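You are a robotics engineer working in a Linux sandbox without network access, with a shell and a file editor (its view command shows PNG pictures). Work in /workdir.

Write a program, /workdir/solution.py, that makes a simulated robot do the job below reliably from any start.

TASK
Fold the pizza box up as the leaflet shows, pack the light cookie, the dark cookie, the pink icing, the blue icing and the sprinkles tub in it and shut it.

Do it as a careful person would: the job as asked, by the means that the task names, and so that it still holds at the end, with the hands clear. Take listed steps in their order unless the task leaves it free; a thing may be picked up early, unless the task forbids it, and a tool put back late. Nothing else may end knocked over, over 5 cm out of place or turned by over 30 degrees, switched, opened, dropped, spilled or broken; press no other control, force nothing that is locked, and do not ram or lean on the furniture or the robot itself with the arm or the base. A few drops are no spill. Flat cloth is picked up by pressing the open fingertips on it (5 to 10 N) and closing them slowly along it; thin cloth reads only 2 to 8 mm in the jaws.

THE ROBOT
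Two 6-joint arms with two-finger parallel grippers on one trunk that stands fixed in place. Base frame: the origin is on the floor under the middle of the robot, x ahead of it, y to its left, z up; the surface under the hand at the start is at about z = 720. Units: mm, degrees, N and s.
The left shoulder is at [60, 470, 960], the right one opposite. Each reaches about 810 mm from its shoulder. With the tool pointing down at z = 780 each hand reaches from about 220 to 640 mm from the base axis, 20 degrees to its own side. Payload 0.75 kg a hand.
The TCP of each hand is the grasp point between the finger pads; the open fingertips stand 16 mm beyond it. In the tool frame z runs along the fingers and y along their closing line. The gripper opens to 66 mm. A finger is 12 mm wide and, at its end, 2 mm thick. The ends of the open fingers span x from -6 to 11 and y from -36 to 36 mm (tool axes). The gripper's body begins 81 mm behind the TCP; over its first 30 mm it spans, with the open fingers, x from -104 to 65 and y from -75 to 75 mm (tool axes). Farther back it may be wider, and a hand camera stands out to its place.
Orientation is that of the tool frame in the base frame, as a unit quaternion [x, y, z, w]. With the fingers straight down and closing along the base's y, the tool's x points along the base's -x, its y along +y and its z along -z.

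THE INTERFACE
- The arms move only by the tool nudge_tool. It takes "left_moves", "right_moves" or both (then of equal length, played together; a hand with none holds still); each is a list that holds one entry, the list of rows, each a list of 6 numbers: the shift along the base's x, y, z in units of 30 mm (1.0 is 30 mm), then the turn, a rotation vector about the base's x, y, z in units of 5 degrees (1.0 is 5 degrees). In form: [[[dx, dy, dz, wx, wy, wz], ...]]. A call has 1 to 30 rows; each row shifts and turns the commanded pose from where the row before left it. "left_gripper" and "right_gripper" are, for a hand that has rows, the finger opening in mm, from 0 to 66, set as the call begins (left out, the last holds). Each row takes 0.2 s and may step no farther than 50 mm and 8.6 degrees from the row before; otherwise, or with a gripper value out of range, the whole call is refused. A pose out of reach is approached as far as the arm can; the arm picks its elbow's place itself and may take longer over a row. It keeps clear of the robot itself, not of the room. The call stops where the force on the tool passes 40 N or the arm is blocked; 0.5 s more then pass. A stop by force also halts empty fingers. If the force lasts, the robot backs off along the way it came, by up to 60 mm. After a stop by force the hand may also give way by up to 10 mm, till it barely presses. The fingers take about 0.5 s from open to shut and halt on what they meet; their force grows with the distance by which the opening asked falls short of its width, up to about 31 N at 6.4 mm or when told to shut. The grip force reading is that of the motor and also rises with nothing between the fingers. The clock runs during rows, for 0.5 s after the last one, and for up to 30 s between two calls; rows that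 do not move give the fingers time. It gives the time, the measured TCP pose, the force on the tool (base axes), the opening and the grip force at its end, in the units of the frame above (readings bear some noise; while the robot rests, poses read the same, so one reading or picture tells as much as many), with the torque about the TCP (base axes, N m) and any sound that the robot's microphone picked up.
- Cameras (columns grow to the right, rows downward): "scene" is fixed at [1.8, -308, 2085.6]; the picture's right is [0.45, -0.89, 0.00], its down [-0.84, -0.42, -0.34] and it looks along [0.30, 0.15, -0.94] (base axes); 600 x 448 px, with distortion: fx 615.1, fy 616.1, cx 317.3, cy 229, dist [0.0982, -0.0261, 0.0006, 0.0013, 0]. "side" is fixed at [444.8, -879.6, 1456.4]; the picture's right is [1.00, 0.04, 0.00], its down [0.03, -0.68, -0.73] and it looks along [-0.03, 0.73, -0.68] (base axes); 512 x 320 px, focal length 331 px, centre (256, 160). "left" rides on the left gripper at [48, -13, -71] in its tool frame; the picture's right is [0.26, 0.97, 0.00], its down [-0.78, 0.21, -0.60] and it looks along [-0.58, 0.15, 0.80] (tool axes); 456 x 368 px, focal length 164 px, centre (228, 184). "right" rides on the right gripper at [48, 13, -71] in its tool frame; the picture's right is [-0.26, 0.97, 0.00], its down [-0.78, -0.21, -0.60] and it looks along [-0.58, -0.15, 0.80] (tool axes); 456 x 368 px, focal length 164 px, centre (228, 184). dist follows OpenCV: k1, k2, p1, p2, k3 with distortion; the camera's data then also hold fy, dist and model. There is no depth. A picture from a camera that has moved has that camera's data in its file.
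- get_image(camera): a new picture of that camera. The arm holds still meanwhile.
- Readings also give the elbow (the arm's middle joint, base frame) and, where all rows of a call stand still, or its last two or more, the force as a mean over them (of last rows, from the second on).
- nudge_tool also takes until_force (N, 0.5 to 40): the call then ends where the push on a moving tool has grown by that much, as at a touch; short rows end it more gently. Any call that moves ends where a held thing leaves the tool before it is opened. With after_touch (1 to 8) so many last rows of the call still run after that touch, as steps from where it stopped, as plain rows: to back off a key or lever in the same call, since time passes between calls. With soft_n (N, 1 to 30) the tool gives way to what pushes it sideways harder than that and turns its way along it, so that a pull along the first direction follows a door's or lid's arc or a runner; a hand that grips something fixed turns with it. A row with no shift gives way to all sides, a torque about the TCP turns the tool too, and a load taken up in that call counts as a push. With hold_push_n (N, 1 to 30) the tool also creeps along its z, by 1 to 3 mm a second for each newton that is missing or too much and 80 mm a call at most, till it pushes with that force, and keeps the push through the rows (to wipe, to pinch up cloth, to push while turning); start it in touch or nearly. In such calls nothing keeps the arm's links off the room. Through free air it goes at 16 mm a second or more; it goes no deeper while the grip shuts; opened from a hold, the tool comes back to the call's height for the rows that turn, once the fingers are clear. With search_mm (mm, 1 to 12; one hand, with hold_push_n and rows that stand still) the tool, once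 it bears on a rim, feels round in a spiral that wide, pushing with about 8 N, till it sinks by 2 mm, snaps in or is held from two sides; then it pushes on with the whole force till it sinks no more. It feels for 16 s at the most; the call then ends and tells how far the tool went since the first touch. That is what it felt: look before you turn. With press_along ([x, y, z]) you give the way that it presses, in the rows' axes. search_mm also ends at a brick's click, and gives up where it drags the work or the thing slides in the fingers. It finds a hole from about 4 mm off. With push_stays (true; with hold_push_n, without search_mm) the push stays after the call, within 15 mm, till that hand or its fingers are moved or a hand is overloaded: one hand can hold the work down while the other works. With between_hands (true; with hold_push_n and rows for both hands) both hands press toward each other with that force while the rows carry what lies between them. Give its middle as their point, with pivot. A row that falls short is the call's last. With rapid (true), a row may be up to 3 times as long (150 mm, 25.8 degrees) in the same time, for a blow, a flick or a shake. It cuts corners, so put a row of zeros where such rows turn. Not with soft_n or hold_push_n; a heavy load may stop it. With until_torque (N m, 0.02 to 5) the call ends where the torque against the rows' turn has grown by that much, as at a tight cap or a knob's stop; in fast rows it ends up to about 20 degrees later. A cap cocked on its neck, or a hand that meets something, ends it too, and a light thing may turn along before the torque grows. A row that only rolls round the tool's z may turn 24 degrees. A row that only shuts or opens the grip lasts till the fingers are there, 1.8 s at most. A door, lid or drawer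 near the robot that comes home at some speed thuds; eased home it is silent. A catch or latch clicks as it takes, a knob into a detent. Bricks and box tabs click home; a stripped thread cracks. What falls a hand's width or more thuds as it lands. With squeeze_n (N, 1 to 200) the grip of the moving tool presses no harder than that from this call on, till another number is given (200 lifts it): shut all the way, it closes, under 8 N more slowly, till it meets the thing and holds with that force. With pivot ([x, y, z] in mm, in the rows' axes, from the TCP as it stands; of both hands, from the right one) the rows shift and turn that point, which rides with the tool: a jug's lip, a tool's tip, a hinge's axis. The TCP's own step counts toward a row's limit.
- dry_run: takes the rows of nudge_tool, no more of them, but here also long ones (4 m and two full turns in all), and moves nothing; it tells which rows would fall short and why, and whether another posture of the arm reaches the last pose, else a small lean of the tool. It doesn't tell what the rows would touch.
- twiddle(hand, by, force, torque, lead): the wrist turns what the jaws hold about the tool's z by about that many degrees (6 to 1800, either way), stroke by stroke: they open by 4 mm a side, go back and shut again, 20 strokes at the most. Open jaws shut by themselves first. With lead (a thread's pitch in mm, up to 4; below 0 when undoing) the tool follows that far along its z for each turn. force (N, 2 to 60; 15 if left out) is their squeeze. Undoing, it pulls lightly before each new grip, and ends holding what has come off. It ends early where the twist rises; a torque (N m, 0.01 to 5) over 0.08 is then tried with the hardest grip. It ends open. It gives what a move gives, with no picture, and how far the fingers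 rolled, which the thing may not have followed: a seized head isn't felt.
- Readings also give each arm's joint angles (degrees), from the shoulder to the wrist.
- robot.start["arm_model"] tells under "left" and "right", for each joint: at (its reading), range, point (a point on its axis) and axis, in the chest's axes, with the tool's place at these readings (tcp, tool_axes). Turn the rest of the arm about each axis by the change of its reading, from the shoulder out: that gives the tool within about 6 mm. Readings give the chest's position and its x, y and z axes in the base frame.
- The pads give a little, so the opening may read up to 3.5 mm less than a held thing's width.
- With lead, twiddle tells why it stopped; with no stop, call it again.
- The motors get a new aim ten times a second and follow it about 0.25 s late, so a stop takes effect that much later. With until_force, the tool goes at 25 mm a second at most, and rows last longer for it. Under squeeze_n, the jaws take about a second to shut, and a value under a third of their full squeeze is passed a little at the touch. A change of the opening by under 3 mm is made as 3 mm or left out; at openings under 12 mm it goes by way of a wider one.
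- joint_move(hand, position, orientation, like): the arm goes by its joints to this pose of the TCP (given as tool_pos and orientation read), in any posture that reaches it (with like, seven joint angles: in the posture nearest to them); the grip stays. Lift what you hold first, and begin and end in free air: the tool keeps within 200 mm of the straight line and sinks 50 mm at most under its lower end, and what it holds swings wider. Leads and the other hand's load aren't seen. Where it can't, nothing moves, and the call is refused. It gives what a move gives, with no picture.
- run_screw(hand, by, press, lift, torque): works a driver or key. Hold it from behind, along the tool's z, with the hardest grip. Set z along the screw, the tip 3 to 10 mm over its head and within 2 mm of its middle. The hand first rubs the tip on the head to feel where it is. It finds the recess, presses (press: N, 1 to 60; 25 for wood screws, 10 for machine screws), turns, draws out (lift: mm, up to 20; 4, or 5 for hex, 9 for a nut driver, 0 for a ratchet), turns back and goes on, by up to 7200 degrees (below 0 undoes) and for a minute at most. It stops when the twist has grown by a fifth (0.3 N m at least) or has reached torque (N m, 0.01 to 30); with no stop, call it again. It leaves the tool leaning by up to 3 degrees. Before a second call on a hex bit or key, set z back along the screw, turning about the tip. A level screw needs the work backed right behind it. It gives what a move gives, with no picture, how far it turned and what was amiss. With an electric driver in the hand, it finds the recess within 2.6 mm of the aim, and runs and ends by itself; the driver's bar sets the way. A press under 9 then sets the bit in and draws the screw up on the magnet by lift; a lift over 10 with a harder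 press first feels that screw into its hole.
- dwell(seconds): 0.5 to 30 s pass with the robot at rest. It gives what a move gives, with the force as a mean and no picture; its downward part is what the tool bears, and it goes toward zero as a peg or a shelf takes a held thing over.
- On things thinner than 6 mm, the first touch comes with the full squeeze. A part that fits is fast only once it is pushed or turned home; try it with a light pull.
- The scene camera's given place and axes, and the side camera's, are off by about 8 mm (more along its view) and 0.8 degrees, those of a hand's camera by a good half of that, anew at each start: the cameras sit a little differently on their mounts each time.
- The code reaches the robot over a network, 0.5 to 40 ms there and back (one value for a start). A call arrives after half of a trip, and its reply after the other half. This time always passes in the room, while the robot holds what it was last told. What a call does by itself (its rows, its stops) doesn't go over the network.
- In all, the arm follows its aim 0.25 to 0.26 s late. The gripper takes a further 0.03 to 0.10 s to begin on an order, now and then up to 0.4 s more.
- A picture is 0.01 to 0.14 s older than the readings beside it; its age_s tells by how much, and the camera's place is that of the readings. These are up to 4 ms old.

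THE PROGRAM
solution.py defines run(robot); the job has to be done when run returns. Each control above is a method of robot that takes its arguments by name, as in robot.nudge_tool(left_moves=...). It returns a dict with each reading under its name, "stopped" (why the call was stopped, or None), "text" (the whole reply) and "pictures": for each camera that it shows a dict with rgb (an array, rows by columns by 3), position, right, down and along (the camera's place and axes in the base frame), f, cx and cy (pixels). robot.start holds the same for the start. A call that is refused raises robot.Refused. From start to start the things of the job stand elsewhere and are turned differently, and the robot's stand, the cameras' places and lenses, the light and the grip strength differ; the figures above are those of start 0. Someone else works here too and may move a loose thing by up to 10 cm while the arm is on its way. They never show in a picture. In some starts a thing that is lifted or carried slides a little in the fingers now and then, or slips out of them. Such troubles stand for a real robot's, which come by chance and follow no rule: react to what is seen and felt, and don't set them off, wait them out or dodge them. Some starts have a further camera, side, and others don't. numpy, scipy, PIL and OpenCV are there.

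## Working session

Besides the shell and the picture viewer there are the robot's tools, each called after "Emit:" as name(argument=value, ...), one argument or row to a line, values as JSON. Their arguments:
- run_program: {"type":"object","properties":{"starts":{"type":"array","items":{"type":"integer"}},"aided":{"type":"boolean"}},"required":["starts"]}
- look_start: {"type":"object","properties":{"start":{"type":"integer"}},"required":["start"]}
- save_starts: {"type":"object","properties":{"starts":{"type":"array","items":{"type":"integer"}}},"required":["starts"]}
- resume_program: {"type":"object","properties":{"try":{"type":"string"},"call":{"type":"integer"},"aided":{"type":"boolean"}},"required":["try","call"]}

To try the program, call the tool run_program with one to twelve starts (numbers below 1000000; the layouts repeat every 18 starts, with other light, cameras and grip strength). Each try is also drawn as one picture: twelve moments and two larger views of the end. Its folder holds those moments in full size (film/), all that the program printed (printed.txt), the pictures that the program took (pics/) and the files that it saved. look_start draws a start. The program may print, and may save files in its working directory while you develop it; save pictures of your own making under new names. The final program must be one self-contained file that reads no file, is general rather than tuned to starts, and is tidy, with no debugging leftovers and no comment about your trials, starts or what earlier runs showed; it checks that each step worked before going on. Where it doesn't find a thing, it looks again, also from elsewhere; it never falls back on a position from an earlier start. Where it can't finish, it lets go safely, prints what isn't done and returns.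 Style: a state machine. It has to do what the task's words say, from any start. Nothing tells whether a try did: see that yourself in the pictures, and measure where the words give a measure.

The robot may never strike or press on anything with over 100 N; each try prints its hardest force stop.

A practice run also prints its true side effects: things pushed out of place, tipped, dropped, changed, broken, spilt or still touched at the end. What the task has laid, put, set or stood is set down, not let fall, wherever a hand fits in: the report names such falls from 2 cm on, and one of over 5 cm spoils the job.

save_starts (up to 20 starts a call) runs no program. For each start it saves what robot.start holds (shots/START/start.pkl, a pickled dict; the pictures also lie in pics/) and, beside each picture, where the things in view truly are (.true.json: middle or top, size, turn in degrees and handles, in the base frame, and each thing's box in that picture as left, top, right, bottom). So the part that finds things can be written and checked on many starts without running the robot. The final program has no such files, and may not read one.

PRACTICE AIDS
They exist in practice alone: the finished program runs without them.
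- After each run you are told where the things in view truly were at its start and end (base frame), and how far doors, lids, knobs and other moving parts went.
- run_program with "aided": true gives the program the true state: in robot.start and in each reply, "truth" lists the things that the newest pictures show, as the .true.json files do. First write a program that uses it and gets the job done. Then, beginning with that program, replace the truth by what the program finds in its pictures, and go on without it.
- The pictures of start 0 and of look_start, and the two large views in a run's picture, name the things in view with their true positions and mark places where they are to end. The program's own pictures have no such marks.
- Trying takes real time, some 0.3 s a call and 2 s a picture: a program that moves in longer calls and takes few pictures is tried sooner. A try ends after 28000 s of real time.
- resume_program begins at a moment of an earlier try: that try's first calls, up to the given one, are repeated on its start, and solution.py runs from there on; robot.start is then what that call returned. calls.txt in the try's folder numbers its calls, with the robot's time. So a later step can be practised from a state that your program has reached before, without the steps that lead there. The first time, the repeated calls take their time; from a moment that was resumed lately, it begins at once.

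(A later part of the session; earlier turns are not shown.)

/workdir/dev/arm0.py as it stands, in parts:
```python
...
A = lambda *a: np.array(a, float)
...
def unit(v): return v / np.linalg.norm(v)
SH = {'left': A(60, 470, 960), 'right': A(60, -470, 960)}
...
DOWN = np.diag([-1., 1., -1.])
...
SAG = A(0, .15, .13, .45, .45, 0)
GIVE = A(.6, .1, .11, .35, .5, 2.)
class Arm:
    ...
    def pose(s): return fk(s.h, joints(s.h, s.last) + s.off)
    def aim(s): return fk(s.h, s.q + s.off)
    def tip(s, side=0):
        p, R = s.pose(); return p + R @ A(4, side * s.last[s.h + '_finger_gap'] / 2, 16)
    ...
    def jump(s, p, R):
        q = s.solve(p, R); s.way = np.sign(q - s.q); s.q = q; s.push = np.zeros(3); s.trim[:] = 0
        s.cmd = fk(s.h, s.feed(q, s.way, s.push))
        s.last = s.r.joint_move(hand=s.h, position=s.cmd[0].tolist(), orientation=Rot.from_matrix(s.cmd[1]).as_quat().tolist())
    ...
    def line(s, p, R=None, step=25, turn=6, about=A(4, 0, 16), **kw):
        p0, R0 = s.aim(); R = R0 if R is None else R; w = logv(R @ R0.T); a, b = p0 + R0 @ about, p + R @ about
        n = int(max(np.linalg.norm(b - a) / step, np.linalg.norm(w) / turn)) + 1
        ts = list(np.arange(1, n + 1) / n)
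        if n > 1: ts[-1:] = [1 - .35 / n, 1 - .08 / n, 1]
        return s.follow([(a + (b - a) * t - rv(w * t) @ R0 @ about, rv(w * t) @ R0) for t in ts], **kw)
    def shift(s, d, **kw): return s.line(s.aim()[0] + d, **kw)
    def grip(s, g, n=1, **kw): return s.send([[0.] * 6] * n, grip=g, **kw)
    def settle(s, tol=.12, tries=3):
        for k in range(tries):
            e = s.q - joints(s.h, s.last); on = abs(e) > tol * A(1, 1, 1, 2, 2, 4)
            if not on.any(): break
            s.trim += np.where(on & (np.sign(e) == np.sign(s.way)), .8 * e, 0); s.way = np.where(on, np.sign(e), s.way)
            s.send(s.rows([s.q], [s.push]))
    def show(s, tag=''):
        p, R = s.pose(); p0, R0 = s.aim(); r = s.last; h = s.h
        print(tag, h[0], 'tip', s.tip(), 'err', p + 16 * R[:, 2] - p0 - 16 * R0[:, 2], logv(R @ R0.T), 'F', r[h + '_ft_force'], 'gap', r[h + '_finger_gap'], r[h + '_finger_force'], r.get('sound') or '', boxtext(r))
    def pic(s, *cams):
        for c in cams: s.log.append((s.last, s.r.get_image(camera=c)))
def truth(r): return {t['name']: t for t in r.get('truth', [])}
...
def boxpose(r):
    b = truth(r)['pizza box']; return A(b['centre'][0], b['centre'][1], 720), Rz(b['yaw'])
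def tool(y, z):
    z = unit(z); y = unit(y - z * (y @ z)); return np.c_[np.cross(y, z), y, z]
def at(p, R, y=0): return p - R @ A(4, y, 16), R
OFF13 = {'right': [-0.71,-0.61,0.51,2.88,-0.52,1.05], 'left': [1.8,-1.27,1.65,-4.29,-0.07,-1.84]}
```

View /workdir/tmp/a.png

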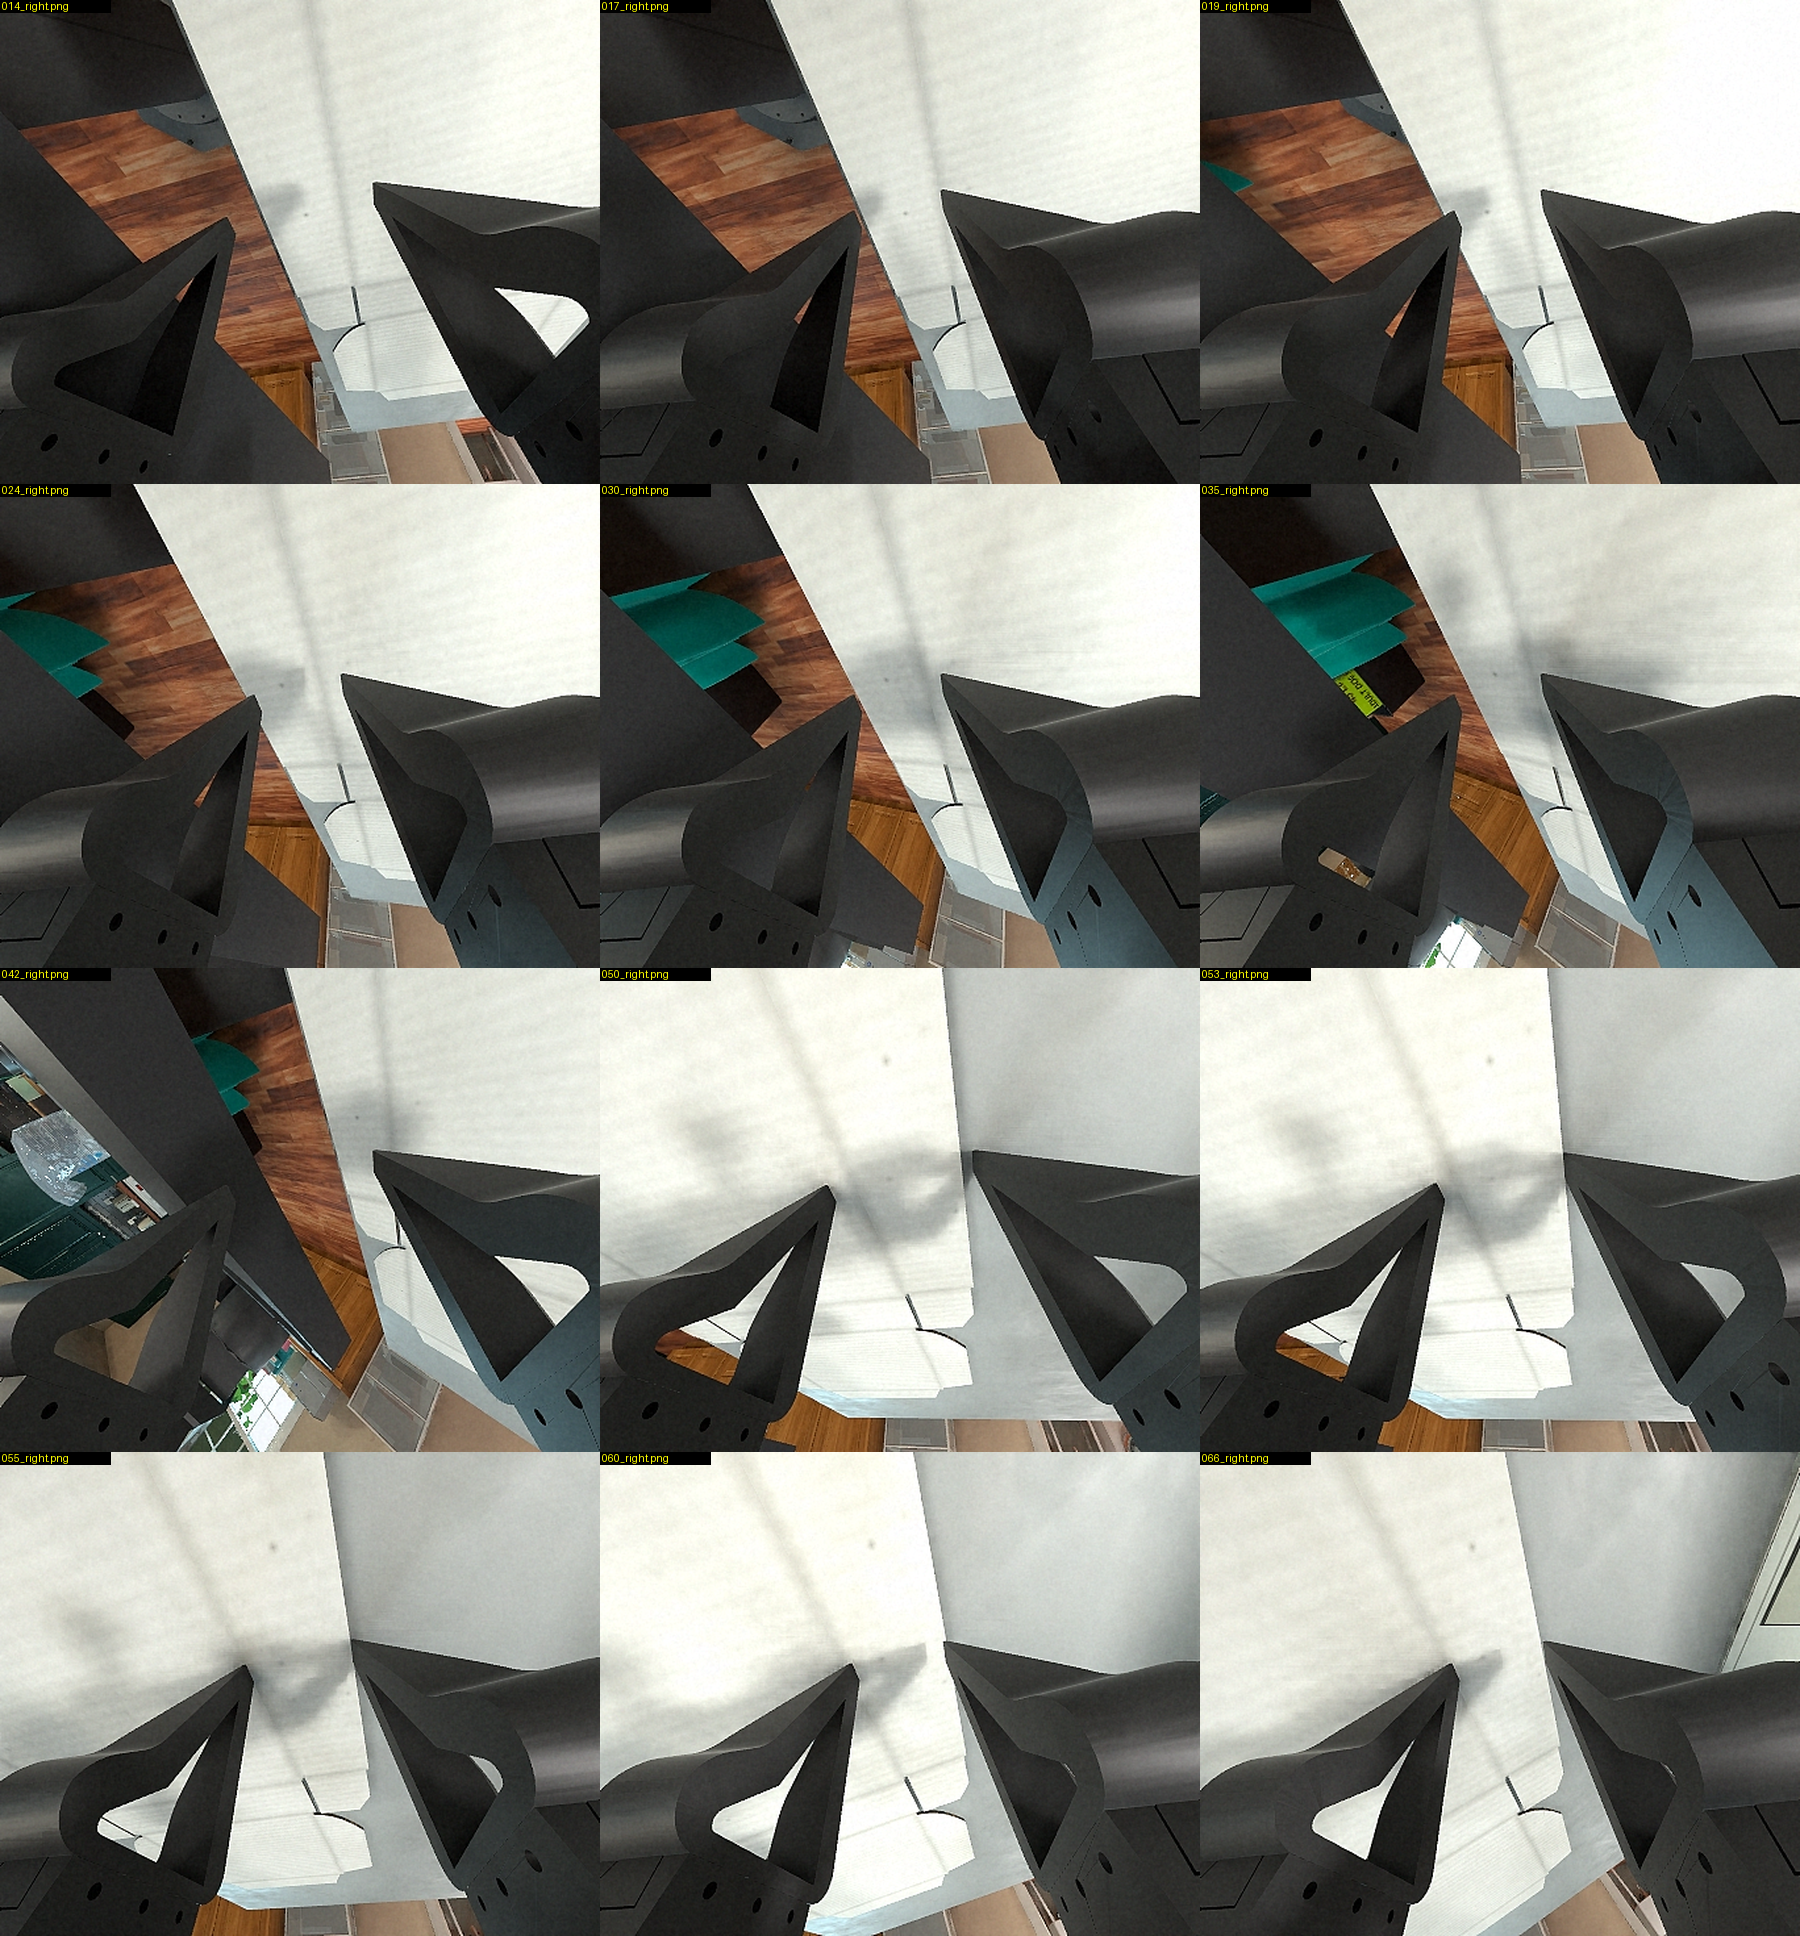

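```bash
cd /workdir; cat > dev/e2.py <<'E'
def run(robot):
    a = Arm(robot, 'right', OFF13['right']); L_ = Arm(robot, 'left', OFF13['left'])
    L_.jump(A(350, 330, 1000), DOWN); a.jump(A(420, -560, 950), DOWN); a.pic('scene', 'side')
    a.grip(66); c, B = boxpose(a.last)
    out = -B[:, 0]; s = 1
    def ori(phi):
        return tool(s * out, -Z * np.cos(np.radians(phi)) + out * np.sin(np.radians(phi)))
    P = c + 3 * Z
    a.jump(*at(P + 60 * Z, ori(0))); a.line(*at(P + 4 * Z, ori(0))); a.settle()
    a.line(*at(P, ori(0)), push=-12 * Z)
    for phi in (-4, -2, -1, 0, 1, 2, 4, 2, 1, 0, -1, -2, -4):
        a.line(*at(P, ori(phi))); p, R = a.pose(); print(phi, a.tip(-1)[2].round(1), a.tip(1)[2].round(1), a.last['right_ft_force'])
    a.shift(20 * Z, push=0 * Z)
    for push, sq, t0 in ((16, 4, -2), (22, 8, -2), (22, 12, -1.5)):
        c, B = boxpose(a.last); out = -B[:, 0]
        P = c + out * 77 + 3 * Z
        a.grip(66, squeeze_n=200)
        a.line(*at(P + 15 * Z, ori(t0), -s * 33)); a.line(*at(P + 4 * Z, ori(t0), -s * 33)); a.settle(); a.show()
        a.line(*at(P, ori(t0), -s * 33), push=-push * Z); a.show()
        a.grip(40, 5, squeeze_n=sq); a.show(); a.pic('right'); P = a.aim()[0] + a.aim()[1] @ A(4, -s * a.last['right_finger_gap'] / 2, 16)
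        for phi in (-1, 0, 1, 2, 4, 8, 12, 18, 24, 30):
            g = a.last['right_finger_gap']
            a.line(*at(P, ori(phi), -s * g / 2)); a.show(phi)
            if phi in (2, 12, 30): a.pic('right')
            if a.last['right_finger_gap'] < 45: break
        a.grip(66, 3, squeeze_n=200); a.show(); a.shift(30 * Z, push=0 * Z); a.show()
        if truth(a.last)['pizza box left side']['now'] > 5: break
E
cat dev/arm0.py dev/e2.py > solution.py
```

```text
(no output)
```

Emit:
run_program(
  starts=[13],
  aided=true,
)

```text
start 13: the program ran to its end; ended at 70 s after 66 calls; force stops 1, the hardest at 40 N; side effects: none; picture: runs/009_start13/film.png
truly, at the start (base frame, mm): pizza box middle [358.0, -161.0, 721.0], turned -180.0 degrees; light cookie middle [331.0, 256.0, 732.0], turned -92.0 degrees; pizza box inside top [358.0, -163.0, 723.0], turned -180.0 degrees; dark cookie middle [341.0, 179.0, 732.0], turned -72.0 degrees; pink icing middle [418.0, 253.0, 735.0], turned -92.0 degrees; blue icing middle [426.0, 176.0, 735.0], turned -92.0 degrees; sprinkles tub middle [500.0, 212.0, 735.0], turned -92.0 degrees; pizza box right front ear middle [242.0, -39.0, 721.0], turned to -0.0 degrees (shut 90.0, open 0.0); pizza box front wall middle [358.0, -40.0, 721.0], turned to -0.0 degrees (shut 90.0, open 0.0); pizza box wall top middle [358.0, -13.0, 721.0], turned to -0.0 degrees (shut 90.0, open 0.0); pizza box inner wall middle [358.0, 14.0, 721.0], turned to 0.0 degrees (shut 90.0, open 0.0); pizza box right side middle [243.0, -162.0, 721.0], turned to 0.0 degrees (shut 90.0, open 0.0); teal party tray middle [412.0, 215.0, 725.0], turned -92.0 degrees; pizza box left front ear middle [473.0, -38.0, 721.0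], turned to -0.0 degrees (shut 90.0, open 0.0); pizza box left side middle [474.0, -161.0, 721.0], turned to 0.0 degrees (shut 90.0, open 0.0); pizza box right back ear middle [243.0, -282.0, 721.0], turned to 0.0 degrees (shut 90.0, open 0.0)
truly, at the end (base frame, mm): pizza box middle [330.0, -163.0, 722.0], turned -178.0 degrees; light cookie middle [331.0, 256.0, 732.0], turned -92.0 degrees; pizza box inside top [330.0, -165.0, 723.0], turned -178.0 degrees; dark cookie middle [341.0, 179.0, 732.0], turned -72.0 degrees; pink icing middle [418.0, 253.0, 735.0], turned -92.0 degrees; blue icing middle [426.0, 176.0, 735.0], turned -92.0 degrees; sprinkles tub middle [500.0, 212.0, 735.0], turned -92.0 degrees; pizza box left side middle [446.0, -160.0, 722.0], turned to 0.0 degrees (shut 90.0, open 0.0); pizza box left back ear middle [449.0, -280.0, 722.0], turned to 0.0 degrees (shut 90.0, open 0.0); pizza box left front ear middle [443.0, -37.0, 722.0], turned to 0.0 degrees (shut 90.0, open 0.0); pizza box back wall middle [334.0, -284.0, 721.0], turned to -0.0 degrees (shut 90.0, open 0.0); pizza box front wall middle [327.0, -42.0, 722.0], turned to 0.0 degrees (shut 90.0, open 0.0); pizza box wall top middle [326.0, -15.0, 722.0], turned to -0.0 degrees (shut 90.0, open 0.0); pizza box inner wall middle [326.0, 12.0, 722.0], turned to 0.0 degrees (shut 90.0, open 0.0); pizza box left lid wing middle [442.0, -400.0, 722.0], turned to 0.0 degrees (shut 90.0, open 0.0); pizza box right side middle [215.0, -166.0, 722.0], turned to 0.0 degrees (shut 90.0, open 0.0)
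truly, parts that move: pizza box right front ear turns from 90 (shut) to 0 (open) degrees: -0 at the start, -0 to -0 on the way, 0 at the end; pizza box front wall turns from 90 (shut) to 0 (open) degrees: -0 at the start, -0 to -0 on the way, 0 at the end; pizza box wall top turns from 90 (shut) to 0 (open) degrees: -0 at the start, -0 to -0 on the way, -0 at the end; pizza box inner wall turns from 90 (shut) to 0 (open) degrees: 0 at the start, 0 to 0 on the way, 0 at the end; pizza box right side turns from 90 (shut) to 0 (open) degrees: 0 at the start, 0 to 0 on the way, 0 at the end; pizza box left front ear turns from 90 (shut) to 0 (open) degrees: -0 at the start, -0 to -0 on the way, 0 at the end; pizza box left side turns from 90 (shut) to 0 (open) degrees: 0 at the start, 0 to 1.5 on the way, 0 at the end; pizza box right back ear turns from 90 (shut) to 0 (open) degrees: 0 at the start, 0 to 0 on the way, 0 at the end
 -0.2] F [15.3, 10.9, -1.9] gap 65.5 0.0  | [358.0, -159.0, 721.0] -180.0 t0 ls=1.3
 r tip [ 459.1 -161.1  752.8] err [-3.1 -0.1 -1.9] [-0.2  0.6  0.1] F [-0.2, -0.6, -8.7] gap 66.0 0.1  | [357.0, -160.0, 722.0] -180.0 t0 ls=1.3
 r tip [ 466.2 -160.3  726.1] err [-0.8 -0.3  0.3] [-0.   0.3 -0.2] F [15.2, 11.1, -8.9] gap 66.0 0.1  | [357.0, -160.0, 722.0] -180.0 t0 ls=1.3
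STOP stopped in row 1 (right hand): the force on the tool passed its limit at 40 N (the readings are from after the stop); the commanded pose is now the measured one st position: [-0.1, 0.3, 960.2]
chest axes: [[1.0, 0.0, 0.0001], [0.0, 1.0, 0.0], [-0.0001, 0.0, 1.0]]
stops so far: 1, the hardest at 40 N
stopped in row 1 (right hand): the force on the tool passed its limit at 40 N (the readings are from after the stop); the commanded pose is now the measured one
 r tip [ 466.7 -160.3  723.4] err [-0.  0.  0.] [0. 0. 0.] F [6.9, 4.5, 1.7] gap 66.0 0.4  | [357.0, -160.0, 721.0] -180.0 t0 ls=1.3
 r tip [ 467.3 -160.8  724.4] err [ 0.6 -0.5  1. ] [-0.1 -0.1  0. ] F [6.8, 3.8, 0.7] gap 40.8 0.1  | [348.0, -161.0, 722.0] -179.0 t0 ls=0.6
-1 r tip [ 467.4 -160.7  724.6] err [ 0.7 -0.5  0.8] [ 0.  -0.1  0.1] F [16.5, 12.9, -6.5] gap 40.8 0.7  | [348.0, -161.0, 721.0] -179.0 t0 
 r tip [ 467.4 -160.7  724.6] err [ 0.7 -0.5  0.8] [-0.1 -0.2  0.1] F [9.8, 7.2, -6.6] gap 65.8 0.1  | [347.0, -161.0, 722.0] -179.0 t0 
 r tip [ 469.6 -159.3  761.2] err [2.9 0.9 7.4] [ 0.  -0.6 -0. ] F [-4.2, -3.1, -7.6] gap 65.8 0.0  | [347.0, -161.0, 722.0] -179.0 t0 
 r tip [ 457.9 -158.9  726.8] err [0.9 0.2 0.7] [ 0.  -0.3  0. ] F [-1.3, -0.6, 3.5] gap 65.8 0.0  | [347.0, -161.0, 722.0] -179.0 t0 
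 r tip [ 457.2 -159.7  723.9] err [ 0.2 -0.7  1.8] [-0.2 -0.1  0. ] F [2.7, 1.2, 18.4] gap 66.0 0.6  | [347.0, -161.0, 721.0] -179.0 t0 
 r tip [ 456.1 -159.5  723.8] err [-0.8 -0.4  1.7] [0.  0.  0.2] F [0.5, -1.2, 17.3] gap 62.6 9.7  | [348.0, -161.0, 721.0] -179.0 t0 
-1 r tip [ 456.  -160.5  724.4] err [-0.9 -1.4  2. ] [-0.3 -0.3  0.2] F [12.8, 8.4, -1.9] gap 52.1 2.3  | [343.0, -162.0, 721.0] -179.0 t0 ls=1.1
0 r tip [ 451.7 -162.4  724.7] err [-0.  -3.2  1.8] [-0.4 -0.2  0. ] F [15.3, 10.4, 0.4] gap 41.5 0.1  | [336.0, -162.0, 721.0] -179.0 t0 
 r tip [ 452.1 -162.3  724.9] err [ 0.3 -3.2  2. ] [-0.2 -0.6 -0.2] F [15.8, 10.0, -0.6] gap 65.8 0.1  | [331.0, -163.0, 721.0] -179.0 t0 
 r tip [ 449.  -162.1  752. ] err [-2.7 -2.9 -0.9] [-0.8  0.5 -0.1] F [-2.7, -1.7, -8.1] gap 66.0 0.2  | [330.0, -163.0, 722.0] -178.0 t0
```

```bash
cd /workdir; cat $(ls -d runs/* | tail -1)/printed.txt | cut -c1-200
```

```text
-4 728.9 724.6 [-12.5, -12.4, 14.9]
-2 726.6 724.5 [13.1, 11.5, -3.4]
-1 725.1 724.5 [12.7, 10.3, -3.6]
0 724.4 724.6 [12.2, 11.2, -4.1]
1 724.3 725.7 [11.0, 10.0, -1.8]
2 724.2 726.4 [9.4, 9.6, -0.7]
4 724.2 728.8 [10.5, 8.9, -0.9]
2 724.1 726.3 [-12.1, -12.1, 14.8]
1 724.3 725.5 [-10.8, -11.1, 13.0]
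0 724.3 724.4 [-11.4, -11.2, 11.5]
-1 725.4 724.4 [-11.3, -11.8, 14.1]
-2 726.6 724.4 [-12.4, -10.8, 14.3]
-4 728.8 724.5 [-13.4, -11.8, 15.4]
 r tip [ 468.5 -162.4  724.8] err [-0.4 -1.4 -1.1] [-0.3  0.2  0.3] F [12.3, 9.6, -8.2] gap 66.0 0.0  | [359.0, -161.0, 722.0] -180.0 t0 
 r tip [ 469.3 -162.2  723.6] err [ 0.4 -1.2  1.8] [-0.1  0.   0.3] F [-8.6, -7.7, 17.0] gap 66.0 0.0  | [359.0, -161.0, 721.0] -180.0 t0 
 r tip [ 469.4 -161.5  723.7] err [ 0.5 -0.5  1.9] [-0.   0.1  0.6] F [-10.6, -8.3, 15.9] gap 63.6 2.0  | [360.0, -160.0, 721.0] -180.0 t0 
-1 r tip [ 469.2 -161.1  724.3] err [ 0.2 -0.1  1.9] [0.1 0.1 0.6] F [15.7, 9.6, -0.7] gap 61.4 2.5  | [360.0, -160.0, 721.0] -180.0 t0 
0 r tip [ 469.1 -161.2  724.7] err [ 1.3 -0.2  1.7] [-0.2  0.3  0.4] F [16.0, 10.0, -0.9] gap 61.4 2.6  | [360.0, -160.0, 721.0] -180.0 t0 ls=1.5
1 r tip [ 469.2 -161.3  725.4] err [ 1.4 -0.3  1.9] [-0.2  0.1  0.4] F [15.8, 10.9, -0.9] gap 61.4 3.0  | [360.0, -160.0, 721.0] -180.0 t0 ls=1.5
2 r tip [ 467.2 -160.9  725.7] err [-0.7  0.1  1.7] [-0.3  0.1  0.3] F [13.8, 11.3, -3.9] gap 50.2 0.7  | [362.0, -159.0, 722.0] -180.0 t0 ls=1.3
4 r tip [ 464.1 -160.9  726.3] err [1.9 0.1 1.6] [-0.2 -0.  -0. ] F [15.9, 11.3, -2.6] gap 38.9 0.1  | [363.0, -159.0, 721.0] 180.0 t0 ls=1.3
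 r tip [ 465.2 -160.8  727.4] err [3.  0.2 2.7] [ 0.1 -0.5 -0.2] F [15.3, 10.9, -1.9] gap 65.5 0.0  | [358.0, -159.0, 721.0] -180.0 t0 ls=1.3
 r tip [ 459.1 -161.1  752.8] err [-3.1 -0.1 -1.9] [-0.2  0.6  0.1] F [-0.2, -0.6, -8.7] gap 66.0 0.1  | [357.0, -160.0, 722.0] -180.0 t0 ls=1.3
 r tip [ 466.2 -160.3  726.1] err [-0.8 -0.3  0.3] [-0.   0.3 -0.2] F [15.2, 11.1, -8.9] gap 66.0 0.1  | [357.0, -160.0, 722.0] -180.0 t0 ls=1.3
STOP stopped in row 1 (right hand): the force on the tool passed its limit at 40 N (the readings are from after the stop); the commanded pose is now the measured one st position: [-0.1, 0.3, 960.2]
chest axes: [[1.0, 0.0, 0.0001], [0.0, 1.0, 0.0], [-0.0001, 0.0, 1.0]]
stops so far: 1, the hardest at 40 N
stopped in row 1 (right hand): the force on the tool passed its limit at 40 N (the readings are from after the stop); the commanded pose is now the measured one
 r tip [ 466.7 -160.3  723.4] err [-0.  0.  0.] [0. 0. 0.] F [6.9, 4.5, 1.7] gap 66.0 0.4  | [357.0, -160.0, 721.0] -180.0 t0 ls=1.3
 r tip [ 467.3 -160.8  724.4] err [ 0.6 -0.5  1. ] [-0.1 -0.1  0. ] F [6.8, 3.8, 0.7] gap 40.8 0.1  | [348.0, -161.0, 722.0] -179.0 t0 ls=0.6
-1 r tip [ 467.4 -160.7  724.6] err [ 0.7 -0.5  0.8] [ 0.  -0.1  0.1] F [16.5, 12.9, -6.5] gap 40.8 0.7  | [348.0, -161.0, 721.0] -179.0 t0 
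 r tip [ 467.4 -160.7  724.6] err [ 0.7 -0.5  0.8] [-0.1 -0.2  0.1] F [9.8, 7.2, -6.6] gap 65.8 0.1  | [347.0, -161.0, 722.0] -179.0 t0 
 r tip [ 469.6 -159.3  761.2] err [2.9 0.9 7.4] [ 0.  -0.6 -0. ] F [-4.2, -3.1, -7.6] gap 65.8 0.0  | [347.0, -161.0, 722.0] -179.0 t0 
 r tip [ 457.9 -158.9  726.8] err [0.9 0.2 0.7] [ 0.  -0.3  0. ] F [-1.3, -0.6, 3.5] gap 65.8 0.0  | [347.0, -161.0, 722.0] -179.0 t0 
 r tip [ 457.2 -159.7  723.9] err [ 0.2 -0.7  1.8] [-0.2 -0.1  0. ] F [2.7, 1.2, 18.4] gap 66.0 0.6  | [347.0, -161.0, 721.0] -179.0 t0 
 r tip [ 456.1 -159.5  723.8] err [-0.8 -0.4  1.7] [0.  0.  0.2] F [0.5, -1.2, 17.3] gap 62.6 9.7  | [348.0, -161.0, 721.0] -179.0 t0 
-1 r tip [ 456.  -160.5  724.4] err [-0.9 -1.4  2. ] [-0.3 -0.3  0.2] F [12.8, 8.4, -1.9] gap 52.1 2.3  | [343.0, -162.0, 721.0] -179.0 t0 ls=1.1
0 r tip [ 451.7 -162.4  724.7] err [-0.  -3.2  1.8] [-0.4 -0.2  0. ] F [15.3, 10.4, 0.4] gap 41.5 0.1  | [336.0, -162.0, 721.0] -179.0 t0 
 r tip [ 452.1 -162.3  724.9] err [ 0.3 -3.2  2. ] [-0.2 -0.6 -0.2] F [15.8, 10.0, -0.6] gap 65.8 0.1  | [331.0, -163.0, 721.0] -179.0 t0 
 r tip [ 449.  -162.1  752. ] err [-2.7 -2.9 -0.9] [-0.8  0.5 -0.1] F [-2.7, -1.7, -8.1] gap 66.0 0.2  | [330.0, -163.0, 722.0] -178.0 t0 
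```

```bash
cd /workdir; cat > dev/e3.py <<'E'
def run(robot):
    a = Arm(robot, 'right', OFF13['right']); b = Arm(robot, 'left', OFF13['left'])
    b.jump(A(350, 330, 1000), DOWN); a.jump(A(420, -560, 950), DOWN); a.pic('scene', 'side')
    c, B = boxpose(a.last); out = -B[:, 0]
    H = A(320, -115, 724.4); u = unit((H - SH['left']) * [1, 1, 0]); R = tool(np.cross(Z, u), -Z * np.cos(.5) + u * np.sin(.5))
    b.jump(*at(H + 80 * Z, R)); b.line(*at(H + 5 * Z, R)); b.settle(); b.show(); b.line(*at(H, R), push=-20 * Z); b.show()
    s = 1
    def ori(phi):
        return tool(s * out, -Z * np.cos(np.radians(phi)) + out * np.sin(np.radians(phi)))
    for N, t in ((5, -15), (9, -15), (9, -30)):
        c, B = boxpose(a.last); out = -B[:, 0]
        C = c + out * 91.5 + 1.4 * Z + B[:, 1] * 20
        P = C + 56 * out
        a.jump(*at(P + 50 * Z, ori(t), s * 33)); a.line(*at(P + 4 * Z, ori(t), s * 33)); a.settle(); a.show()
        a.line(*at(P + .5 * Z, ori(t), s * 33), push=-3 * Z); a.show()
        a.line(*at(C + 48 * out + .5 * Z, ori(t), s * 33), step=3); a.show()
        a.line(*at(C + 48 * out + .5 * Z, ori(t), s * 33), push=-N * out - 2 * Z); a.show(); a.pic('right')
        for th in (1, 2, 3, 4, 6, 8, 12, 16, 22, 30, 40):
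            d = out * np.cos(np.radians(th)) + Z * np.sin(np.radians(th))
            a.line(*at(C + 48 * d + .5 * Z, ori(t), s * 33), push=-N * d); a.show(th); print('    ', a.tip(1))
            now = truth(a.last)['pizza box left side']['now']
            if th > 5 and now < th / 3: break
        a.pic('right', 'side')
        a.shift(20 * out, push=0 * Z); a.shift(40 * Z); a.show()
        if now > 10: break
E
cat dev/arm0.py dev/e3.py > solution.py
```

```text
(no output)
```

Emit:
run_program(
  starts=[13],
  aided=true,
)

```text
start 13: the program crashed; ended at 54 s after 67 calls; force stops 1, the hardest at 40 N; side effects: none; picture: runs/010_start13/film.png
truly, at the start (base frame, mm): pizza box middle [358.0, -161.0, 721.0], turned -180.0 degrees; light cookie middle [331.0, 256.0, 732.0], turned -92.0 degrees; pizza box inside top [358.0, -163.0, 723.0], turned -180.0 degrees; dark cookie middle [341.0, 179.0, 732.0], turned -72.0 degrees; pink icing middle [418.0, 253.0, 735.0], turned -92.0 degrees; blue icing middle [426.0, 176.0, 735.0], turned -92.0 degrees; sprinkles tub middle [500.0, 212.0, 735.0], turned -92.0 degrees; pizza box right front ear middle [242.0, -39.0, 721.0], turned to -0.0 degrees (shut 90.0, open 0.0); pizza box front wall middle [358.0, -40.0, 721.0], turned to -0.0 degrees (shut 90.0, open 0.0); pizza box wall top middle [358.0, -13.0, 721.0], turned to -0.0 degrees (shut 90.0, open 0.0); pizza box inner wall middle [358.0, 14.0, 721.0], turned to 0.0 degrees (shut 90.0, open 0.0); pizza box right side middle [243.0, -162.0, 721.0], turned to 0.0 degrees (shut 90.0, open 0.0); teal party tray middle [412.0, 215.0, 725.0], turned -92.0 degrees; pizza box left front ear middle [473.0, -38.0, 721.0], turned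 to -0.0 degrees (shut 90.0, open 0.0); pizza box left side middle [474.0, -161.0, 721.0], turned to 0.0 degrees (shut 90.0, open 0.0); pizza box right back ear middle [243.0, -282.0, 721.0], turned to 0.0 degrees (shut 90.0, open 0.0)
truly, at the end (base frame, mm): pizza box middle [350.0, -165.0, 722.0], turned 179.0 degrees; light cookie middle [331.0, 256.0, 732.0], turned -92.0 degrees; pizza box inside top [350.0, -167.0, 723.0], turned 179.0 degrees; dark cookie middle [341.0, 179.0, 732.0], turned -72.0 degrees; pink icing middle [418.0, 253.0, 735.0], turned -92.0 degrees; blue icing middle [426.0, 176.0, 735.0], turned -92.0 degrees; sprinkles tub middle [500.0, 212.0, 735.0], turned -92.0 degrees; pizza box left side middle [465.0, -168.0, 722.0], turned to 0.9 degrees (shut 90.0, open 0.0); pizza box front wall middle [352.0, -44.0, 722.0], turned to -0.0 degrees (shut 90.0, open 0.0); pizza box right side middle [234.0, -163.0, 722.0], turned to 0.0 degrees (shut 90.0, open 0.0); pizza box wall top middle [353.0, -17.0, 721.0], turned to 0.0 degrees (shut 90.0, open 0.0); pizza box right front ear middle [237.0, -40.0, 722.0], turned to 0.0 degrees (shut 90.0, open 0.0); pizza box left back ear middle [463.0, -288.0, 722.0], turned to 0.0 degrees (shut 90.0, open 0.0); pizza box inner wall middle [353.0, 10.0, 721.0], turned to 0.0 degrees (shut 90.0, open 0.0); pizza box left front ear middle [468.0, -45.0, 722.0], turned to 0.0 degrees (shut 90.0, open 0.0); pizza box back wall middle [347.0, -286.0, 722.0], turned to -0.0 degrees (shut 90.0, open 0.0)
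truly, parts that move: pizza box right front ear turns from 90 (shut) to 0 (open) degrees: -0 at the start, -0 to -0 on the way, 0 at the end; pizza box front wall turns from 90 (shut) to 0 (open) degrees: -0 at the start, -0 to -0 on the way, -0 at the end; pizza box wall top turns from 90 (shut) to 0 (open) degrees: -0 at the start, -0 to -0 on the way, 0 at the end; pizza box inner wall turns from 90 (shut) to 0 (open) degrees: 0 at the start, 0 to 0 on the way, 0 at the end; pizza box right side turns from 90 (shut) to 0 (open) degrees: 0 at the start, 0 to 0 on the way, 0 at the end; pizza box left front ear turns from 90 (shut) to 0 (open) degrees: -0 at the start, -0 to -0 on the way, 0 at the end; pizza box left side turns from 90 (shut) to 0 (open) degrees: 0 at the start, 0 to 10 on the way, 0.9 at the end; pizza box right back ear turns from 90 (shut) to 0 (open) degrees: 0 at the start, 0 to 0 on the way, 0 at the end
d one st position: [-0.1, 0.4, 960.2]
chest axes: [[1.0, 0.0, 0.0], [0.0, 1.0, -0.0001], [0.0, 0.0001, 1.0]]
stops so far: 1, the hardest at 40 N
stopped in row 1 (right hand): the force on the tool passed its limit at 40 N (the readings are from after the stop); the commanded pose is now the measured one
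 r tip [ 465.6 -184.6  740.6] err [0. 0. 0.] [0. 0. 0.] F [2.5, 0.4, 0.5] gap 66.0 0.0  | [354.0, -164.0, 721.0] 179.0 t0 ls=1.2
1 r tip [ 457.6 -176.7  745.5] err [-6.9  9.3  6.2] [0.3 0.6 1. ] F [-20.3, -12.1, 2.3] gap 66.0 0.1  | [350.0, -165.0, 722.0] 179.0 t0 ls=0.9
     [ 486.  -176.6  728.6]
2 r tip [ 458.3 -174.7  754.3] err [-6.2 11.2 14.2] [0.4 0.4 1.1] F [13.7, 6.7, -7.8] gap 66.0 0.0  | [350.0, -165.0, 722.0] 179.0 t0 ls=0.9
     [ 486.8 -174.5  737.6]
3 r tip [ 458.7 -174.3  756.4] err [-5.7 11.6 15.4] [0.6 0.2 1. ] F [1.1, 0.7, -5.8] gap 66.0 0.1  | [350.0, -165.0, 722.0] 179.0 t0 ls=0.9
     [ 487.2 -174.1  739.8]
4 r tip [ 458.7 -174.3  756.7] err [-5.6 11.7 14.9] [0.6 0.1 1. ] F [14.0, 7.6, -6.5] gap 66.0 0.1  | [350.0, -165.0, 722.0] 179.0 t0 ls=0.9
     [ 487.3 -174.1  740.1]
6 r tip [ 458.7 -174.2  756.8] err [-5.5 11.8 13.3] [0.6 0.1 1. ] F [13.2, 8.5, -7.0] gap 66.0 0.0  | [350.0, -165.0, 722.0] 179.0 t0 ls=0.9
     [ 487.3 -174.   740.2]
Traceback (most recent call last):
  File "solution.py", line 139, in run
    a.shift(20 * out, push=0 * Z); a.shift(40 * Z); a.show()
    ~~~~~~~^^^^^^^^^^^^^^^^^^^^^^
  File "solution.py", line 91, in shift
    def shift(s, d, **kw): return s.line(s.aim()[0] + d, **kw)
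                                  ~~~~~~^^^^^^^^^^^^^^^^^^^^^^
  File "solution.py", line 90, in line
    return s.follow([(a + (b - a) * t - rv(w * t) @ R0 @ about, rv(w * t) @ R0) for t in ts], **kw)
           ~~~~~~~~^^^^^^^^^^^^^^^^^^^^^^^^^^^^^^^^^^^^^^^^^^^^^^^^^^^^^^^^^^^^^^^^^^^^^^^^^^^^^^^^
  File "solution.py", line 84, in follow
    return s.send(s.rows([s.solve(*P) for P in poses], [s.push + (f - s.push) * (k + 1) / n for k in range(n)]), **kw)
                          ~~~~~~~^^^^
  File "solution.py", line 59, in solve
    assert margin(s.h, p, R) > -3, (p, ik(s.h, p, R))
           ^^^^^^^^^^^^^^^^^^^^^^
AssertionError: (array([ 492.2, -190.4,  757.3]), array([ 27.6,  74.4,  25.7,  14.4, 106.2, 119.4]))
```

```bash
cd /workdir; cat $(ls -d runs/* | tail -1)/printed.txt | cut -c1-200
```

```text
 l tip [ 319.9 -116.5  731.5] err [-0.1 -1.5  2.2] [-0.  -0.4 -0.5] F [-2.0, 3.6, -7.1] gap 66.0 0.0  | [358.0, -161.0, 721.0] -180.0 t0 
 l tip [ 319.3 -115.6  728.5] err [-0.8 -0.7  4.1] [ 0.2 -0.2 -0.5] F [-5.0, 12.6, 17.5] gap 66.0 0.1  | [358.0, -161.0, 721.0] -180.0 t0 
 r tip [ 471.7 -182.   734.4] err [-1.9 -1.   0.5] [-0.2  0.4  0. ] F [5.1, 3.4, -6.1] gap 66.0 0.1  | [358.0, -161.0, 721.0] -180.0 t0 
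 r tip [ 473.  -182.   731.6] err [-0.7 -1.   1.2] [0.1 0.2 0.1] F [-18.1, -10.2, 8.1] gap 65.8 0.0  | [358.0, -161.0, 721.0] -180.0 t0 
 r tip [ 467.1 -181.3  731.1] err [ 1.4 -0.3  0.7] [ 0.4 -0.2 -0.1] F [22.0, 11.9, -6.7] gap 66.0 0.0  | [358.0, -161.0, 721.0] -180.0 t0 
 r tip [ 466.3 -181.3  731.4] err [ 0.7 -0.3  0.9] [ 0.1 -0.2 -0.2] F [25.8, 11.4, -7.5] gap 66.0 0.1  | [358.0, -161.0, 721.0] -180.0 t0 
1 r tip [ 465.9 -181.8  731.8] err [ 0.2 -0.8  0.6] [-0.1 -0.2 -0.2] F [16.0, 4.0, -8.0] gap 66.0 0.2  | [358.0, -162.0, 721.0] -180.0 t0 ls=0.8
     [ 497.8 -181.9  723.4]
2 r tip [ 465.9 -182.   732.6] err [ 0.3 -1.   0.5] [-0.1 -0.2 -0.2] F [23.5, 8.5, -10.1] gap 66.0 0.0  | [358.0, -162.0, 721.0] -180.0 t0 ls=1.4
     [ 497.8 -182.1  724.2]
3 r tip [ 465.7 -182.   733.6] err [ 0.1 -1.   0.7] [-0.1 -0.2 -0.2] F [22.9, 8.6, -9.1] gap 66.0 0.3  | [358.0, -162.0, 721.0] -180.0 t0 ls=2.8
     [ 497.6 -182.1  725.2]
4 r tip [ 465.8 -182.1  734.3] err [ 0.2 -1.1  0.5] [-0.1 -0.2 -0.2] F [23.5, 8.0, -9.8] gap 66.0 0.2  | [358.0, -162.0, 721.0] -180.0 t0 ls=3.7
     [ 497.7 -182.2  725.9]
6 r tip [ 465.7 -182.2  735.5] err [ 0.4 -1.2  0.1] [-0.1 -0.2 -0.2] F [23.8, 8.5, -10.0] gap 66.0 0.3  | [358.0, -162.0, 722.0] -180.0 t0 ls=5.3
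     [ 497.6 -182.3  727.1]
8 r tip [ 465.  -182.8  737.2] err [-0.1 -1.8  0.1] [-0.2 -0.2 -0.2] F [26.2, 10.9, -10.9] gap 66.0 0.1  | [358.0, -162.0, 722.0] 180.0 t0 ls=7.0
     [ 496.9 -182.9  728.8]
12 r tip [ 459.1 -177.6  740.5] err [-5.5  3.4  0.1] [-0.1  0.5  0.3] F [19.3, 11.7, -8.2] gap 66.0 0.1  | [357.0, -162.0, 721.0] 180.0 t0 
     [ 490.8 -177.5  731.7]
 r tip [ 485.4 -181.8  781.8] err [ 0.8 -0.8  1.3] [-0.  -0.2  0.3] F [-3.8, -2.6, -7.0] gap 66.0 0.0  | [357.0, -162.0, 721.0] 180.0 t0 
 r tip [ 474.  -183.   734.5] err [ 1.4 -1.   0.6] [-0.2 -0.3  0.4] F [-3.9, -1.3, -7.3] gap 66.0 0.1  | [357.0, -162.0, 721.0] 180.0 t0 
 r tip [ 475.7 -182.9  731. ] err [ 3.1 -0.9  0.6] [-0.1 -0.7  0.2] F [-19.2, -11.5, 7.7] gap 65.5 0.1  | [357.0, -162.0, 721.0] 180.0 t0 
 r tip [ 465.5 -181.9  731. ] err [0.9 0.1 0.6] [-0.1 -0.3 -0. ] F [21.5, 12.1, -7.4] gap 66.0 0.1  | [357.0, -162.0, 721.0] 180.0 t0 
 r tip [ 465.1 -181.6  731. ] err [0.5 0.4 0.6] [-0.5 -0.5 -0.3] F [17.2, 1.8, -7.9] gap 66.0 0.2  | [357.0, -162.0, 721.0] 180.0 t0 
1 r tip [ 462.6 -182.7  732.3] err [-2.  -0.7  1. ] [-0.7  0.3 -0.2] F [6.6, -3.6, -8.5] gap 66.0 0.0  | [355.0, -163.0, 721.0] 180.0 t0 ls=0.8
     [ 494.4 -182.9  723.6]
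2 r tip [ 462.6 -182.8  732.7] err [-2.  -0.8  0.6] [-0.7  0.3 -0.2] F [15.0, 0.7, -8.9] gap 66.0 0.6  | [355.0, -163.0, 721.0] 180.0 t0 ls=1.2
     [ 494.4 -183.   724. ]
3 r tip [ 462.5 -182.6  733.2] err [-2.1 -0.6  0.3] [-0.7  0.3 -0.2] F [27.1, 7.6, -10.0] gap 66.0 0.3  | [355.0, -163.0, 721.0] 180.0 t0 ls=2.1
     [ 494.3 -182.8  724.5]
4 r tip [ 462.4 -182.6  733.6] err [-2.2 -0.6 -0.2] [-0.7  0.3 -0.2] F [26.4, 7.6, -9.7] gap 66.0 0.3  | [355.0, -163.0, 721.0] 180.0 t0 ls=2.6
     [ 494.2 -182.8  724.9]
6 r tip [ 462.5 -182.5  734.6] err [-1.9 -0.5 -0.9] [-0.7  0.3 -0.2] F [25.3, 6.7, -10.5] gap 66.0 0.1  | [355.0, -163.0, 721.0] 180.0 t0 ls=3.7
     [ 494.3 -182.7  725.9]
8 r tip [ 462.3 -182.8  737.1] err [-1.9 -0.8  0.1] [-0.7  0.1 -0.2] F [28.7, 9.7, -9.9] gap 66.0 0.0  | [355.0, -163.0, 722.0] 180.0 t0 ls=6.9
     [ 494.1 -183.   728.5]
12 r tip [ 461.  -183.3  739.8] err [-2.6 -1.3 -0.6] [-0.7  0.1 -0.2] F [29.8, 10.5, -10.2] gap 66.0 0.7  | [354.0, -164.0, 722.0] 180.0 t0 ls=10.0
     [ 492.9 -183.5  731.2]
16 r tip [ 449.7 -173.2  742.2] err [-13.    8.8  -1.4] [-0.4  1.1  1. ] F [19.3, 12.1, -8.3] gap 66.0 0.1  | [354.0, -164.0, 721.0] 179.0 t0 
     [ 481.4 -172.7  733. ]
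 r tip [ 483.6 -181.8  785.9] err [0.9 0.2 2.3] [-0.  -0.2  0.1] F [-4.5, -1.6, -7.8] gap 66.0 0.1  | [354.0, -164.0, 721.0] 179.0 t0 
 r tip [ 471.2 -184.8  742. ] err [-1.3  1.3  0.1] [0.2 0.2 0.2] F [27.6, 15.1, -9.9] gap 66.0 0.0  | [354.0, -164.0, 721.0] 179.0 t0 
 r tip [ 473.1 -184.   739.7] err [0.6 2.1 1.3] [ 0.5 -0.5  0.1] F [-25.9, -14.7, 11.0] gap 65.3 0.1  | [354.0, -164.0, 721.0] 179.0 t0 
 r tip [ 466.7 -185.1  739.7] err [2.2 0.8 1.3] [ 0.4 -0.6  0. ] F [29.3, 14.6, -6.9] gap 66.0 0.0  | [354.0, -164.0, 721.0] 179.0 t0 
STOP stopped in row 1 (right hand): the force on the tool passed its limit at 40 N (the readings are from after the stop); the commanded pose is now the measured one st position: [-0.1, 0.4, 960.2]
chest axes: [[1.0, 0.0, 0.0], [0.0, 1.0, -0.0001], [0.0, 0.0001, 1.0]]
stops so far: 1, the hardest at 40 N
stopped in row 1 (right hand): the force on the tool passed its limit at 40 N (the readings are from after the stop); the commanded pose is now the measured one
 r tip [ 465.6 -184.6  740.6] err [0. 0. 0.] [0. 0. 0.] F [2.5, 0.4, 0.5] gap 66.0 0.0  | [354.0, -164.0, 721.0] 179.0 t0 ls=1.2
1 r tip [ 457.6 -176.7  745.5] err [-6.9  9.3  6.2] [0.3 0.6 1. ] F [-20.3, -12.1, 2.3] gap 66.0 0.1  | [350.0, -165.0, 722.0] 179.0 t0 ls=0.9
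     [ 486.  -176.6  728.6]
2 r tip [ 458.3 -174.7  754.3] err [-6.2 11.2 14.2] [0.4 0.4 1.1] F [13.7, 6.7, -7.8] gap 66.0 0.0  | [350.0, -165.0, 722.0] 179.0 t0 ls=0.9
     [ 486.8 -174.5  737.6]
3 r tip [ 458.7 -174.3  756.4] err [-5.7 11.6 15.4] [0.6 0.2 1. ] F [1.1, 0.7, -5.8] gap 66.0 0.1  | [350.0, -165.0, 722.0] 179.0 t0 ls=0.9
     [ 487.2 -174.1  739.8]
4 r tip [ 458.7 -174.3  756.7] err [-5.6 11.7 14.9] [0.6 0.1 1. ] F [14.0, 7.6, -6.5] gap 66.0 0.1  | [350.0, -165.0, 722.0] 179.0 t0 ls=0.9
     [ 487.3 -174.1  740.1]
6 r tip [ 458.7 -174.2  756.8] err [-5.5 11.8 13.3] [0.6 0.1 1. ] F [13.2, 8.5, -7.0] gap 66.0 0.0  | [350.0, -165.0, 722.0] 179.0 t0 ls=0.9
     [ 487.3 -174.   740.2]
Traceback (most recent call last):
  File "solution.py", line 139, in run
    a.shift(20 * out, push=0 * Z); a.shift(40 * Z); a.show()
    ~~~~~~~^^^^^^^^^^^^^^^^^^^^^^
  File "solution.py", line 91, in shift
    def shift(s, d, **kw): return s.line(s.aim()[0] + d, **kw)
                                  ~~~~~~^^^^^^^^^^^^^^^^^^^^^^
  File "solution.py", line 90, in line
    return s.follow([(a + (b - a) * t - rv(w * t) @ R0 @ about, rv(w * t) @ R0) for t in ts], **kw)
           ~~~~~~~~^^^^^^^^^^^^^^^^^^^^^^^^^^^^^^^^^^^^^^^^^^^^^^^^^^^^^^^^^^^^^^^^^^^^^^^^^^^^^^^^
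  File "solution.py", line 84, in follow
    return s.send(s.rows([s.solve(*P) for P in poses], [s.push + (f - s.push) * (k + 1) / n for k in range(n)]), **kw)
                          ~~~~~~~^^^^
  File "solution.py", line 59, in solve
    assert margin(s.h, p, R) > -3, (p, ik(s.h, p, R))
           ^^^^^^^^^^^^^^^^^^^^^^
AssertionError: (array([ 492.2, -190.4,  757.3]), array([ 27.6,  74.4,  25.7,  14.4, 106.2, 119.4]))
```

```bash
cd /workdir; sed -i 's/GIVE = A(.6, .1, .11, .35, .5, 2.)/GIVE = A(.35, .1, .11, .35, .5, 2.)/; s/s.last\[.stopped.\], s.last\[.text.\]\[-300:\])/s.last["stopped"] or s.last["text"][-520:-200])/' dev/arm0.py; cat > dev/e4.py <<'E'
def run(robot):
    a = Arm(robot, 'right', OFF13['right']); b = Arm(robot, 'left', OFF13['left'])
    b.jump(A(350, 330, 1000), DOWN); a.jump(A(420, -560, 950), DOWN); a.pic('scene', 'side')
    c, B = boxpose(a.last); c = c + 1.4 * Z; out = -B[:, 0]; s = 1
    def ori(phi):
        return tool(s * out, -Z * np.cos(np.radians(phi)) + out * np.sin(np.radians(phi)))
    P = c + out * 111 - 120 * B[:, 1]
    a.grip(60)
    a.jump(*at(P + 50 * Z, ori(-2))); a.line(*at(P + 7 * Z, ori(-2))); a.settle(); a.show()
    a.line(*at(P + 1 * Z, ori(-2)), push=-6 * Z); a.show(); a.pic('right')
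    a.grip(30, 6, squeeze_n=10); a.show(); a.pic('right')
    a.line(*at(P, ori(0))); a.show()
    a.grip(30, 4, squeeze_n=20); a.show(); a.pic('right')
    C = P - out * 21
    for th in (3, 6, 10, 15, 20, 25, 30, 35, 40, 45):
        a.line(*at(C + th / 25 * Z, ori(th), -s * 21), push=-3 * Z); a.show(th)
        if th in (15, 30, 45): a.pic('right', 'side')
    a.grip(52, 4, squeeze_n=200); a.show(); a.shift(40 * Z, push=0 * Z); a.show(); a.grip(52, 20); a.show(); a.pic('right', 'side')
E
cat dev/arm0.py dev/e4.py > solution.py
```

```text
(no output)
```

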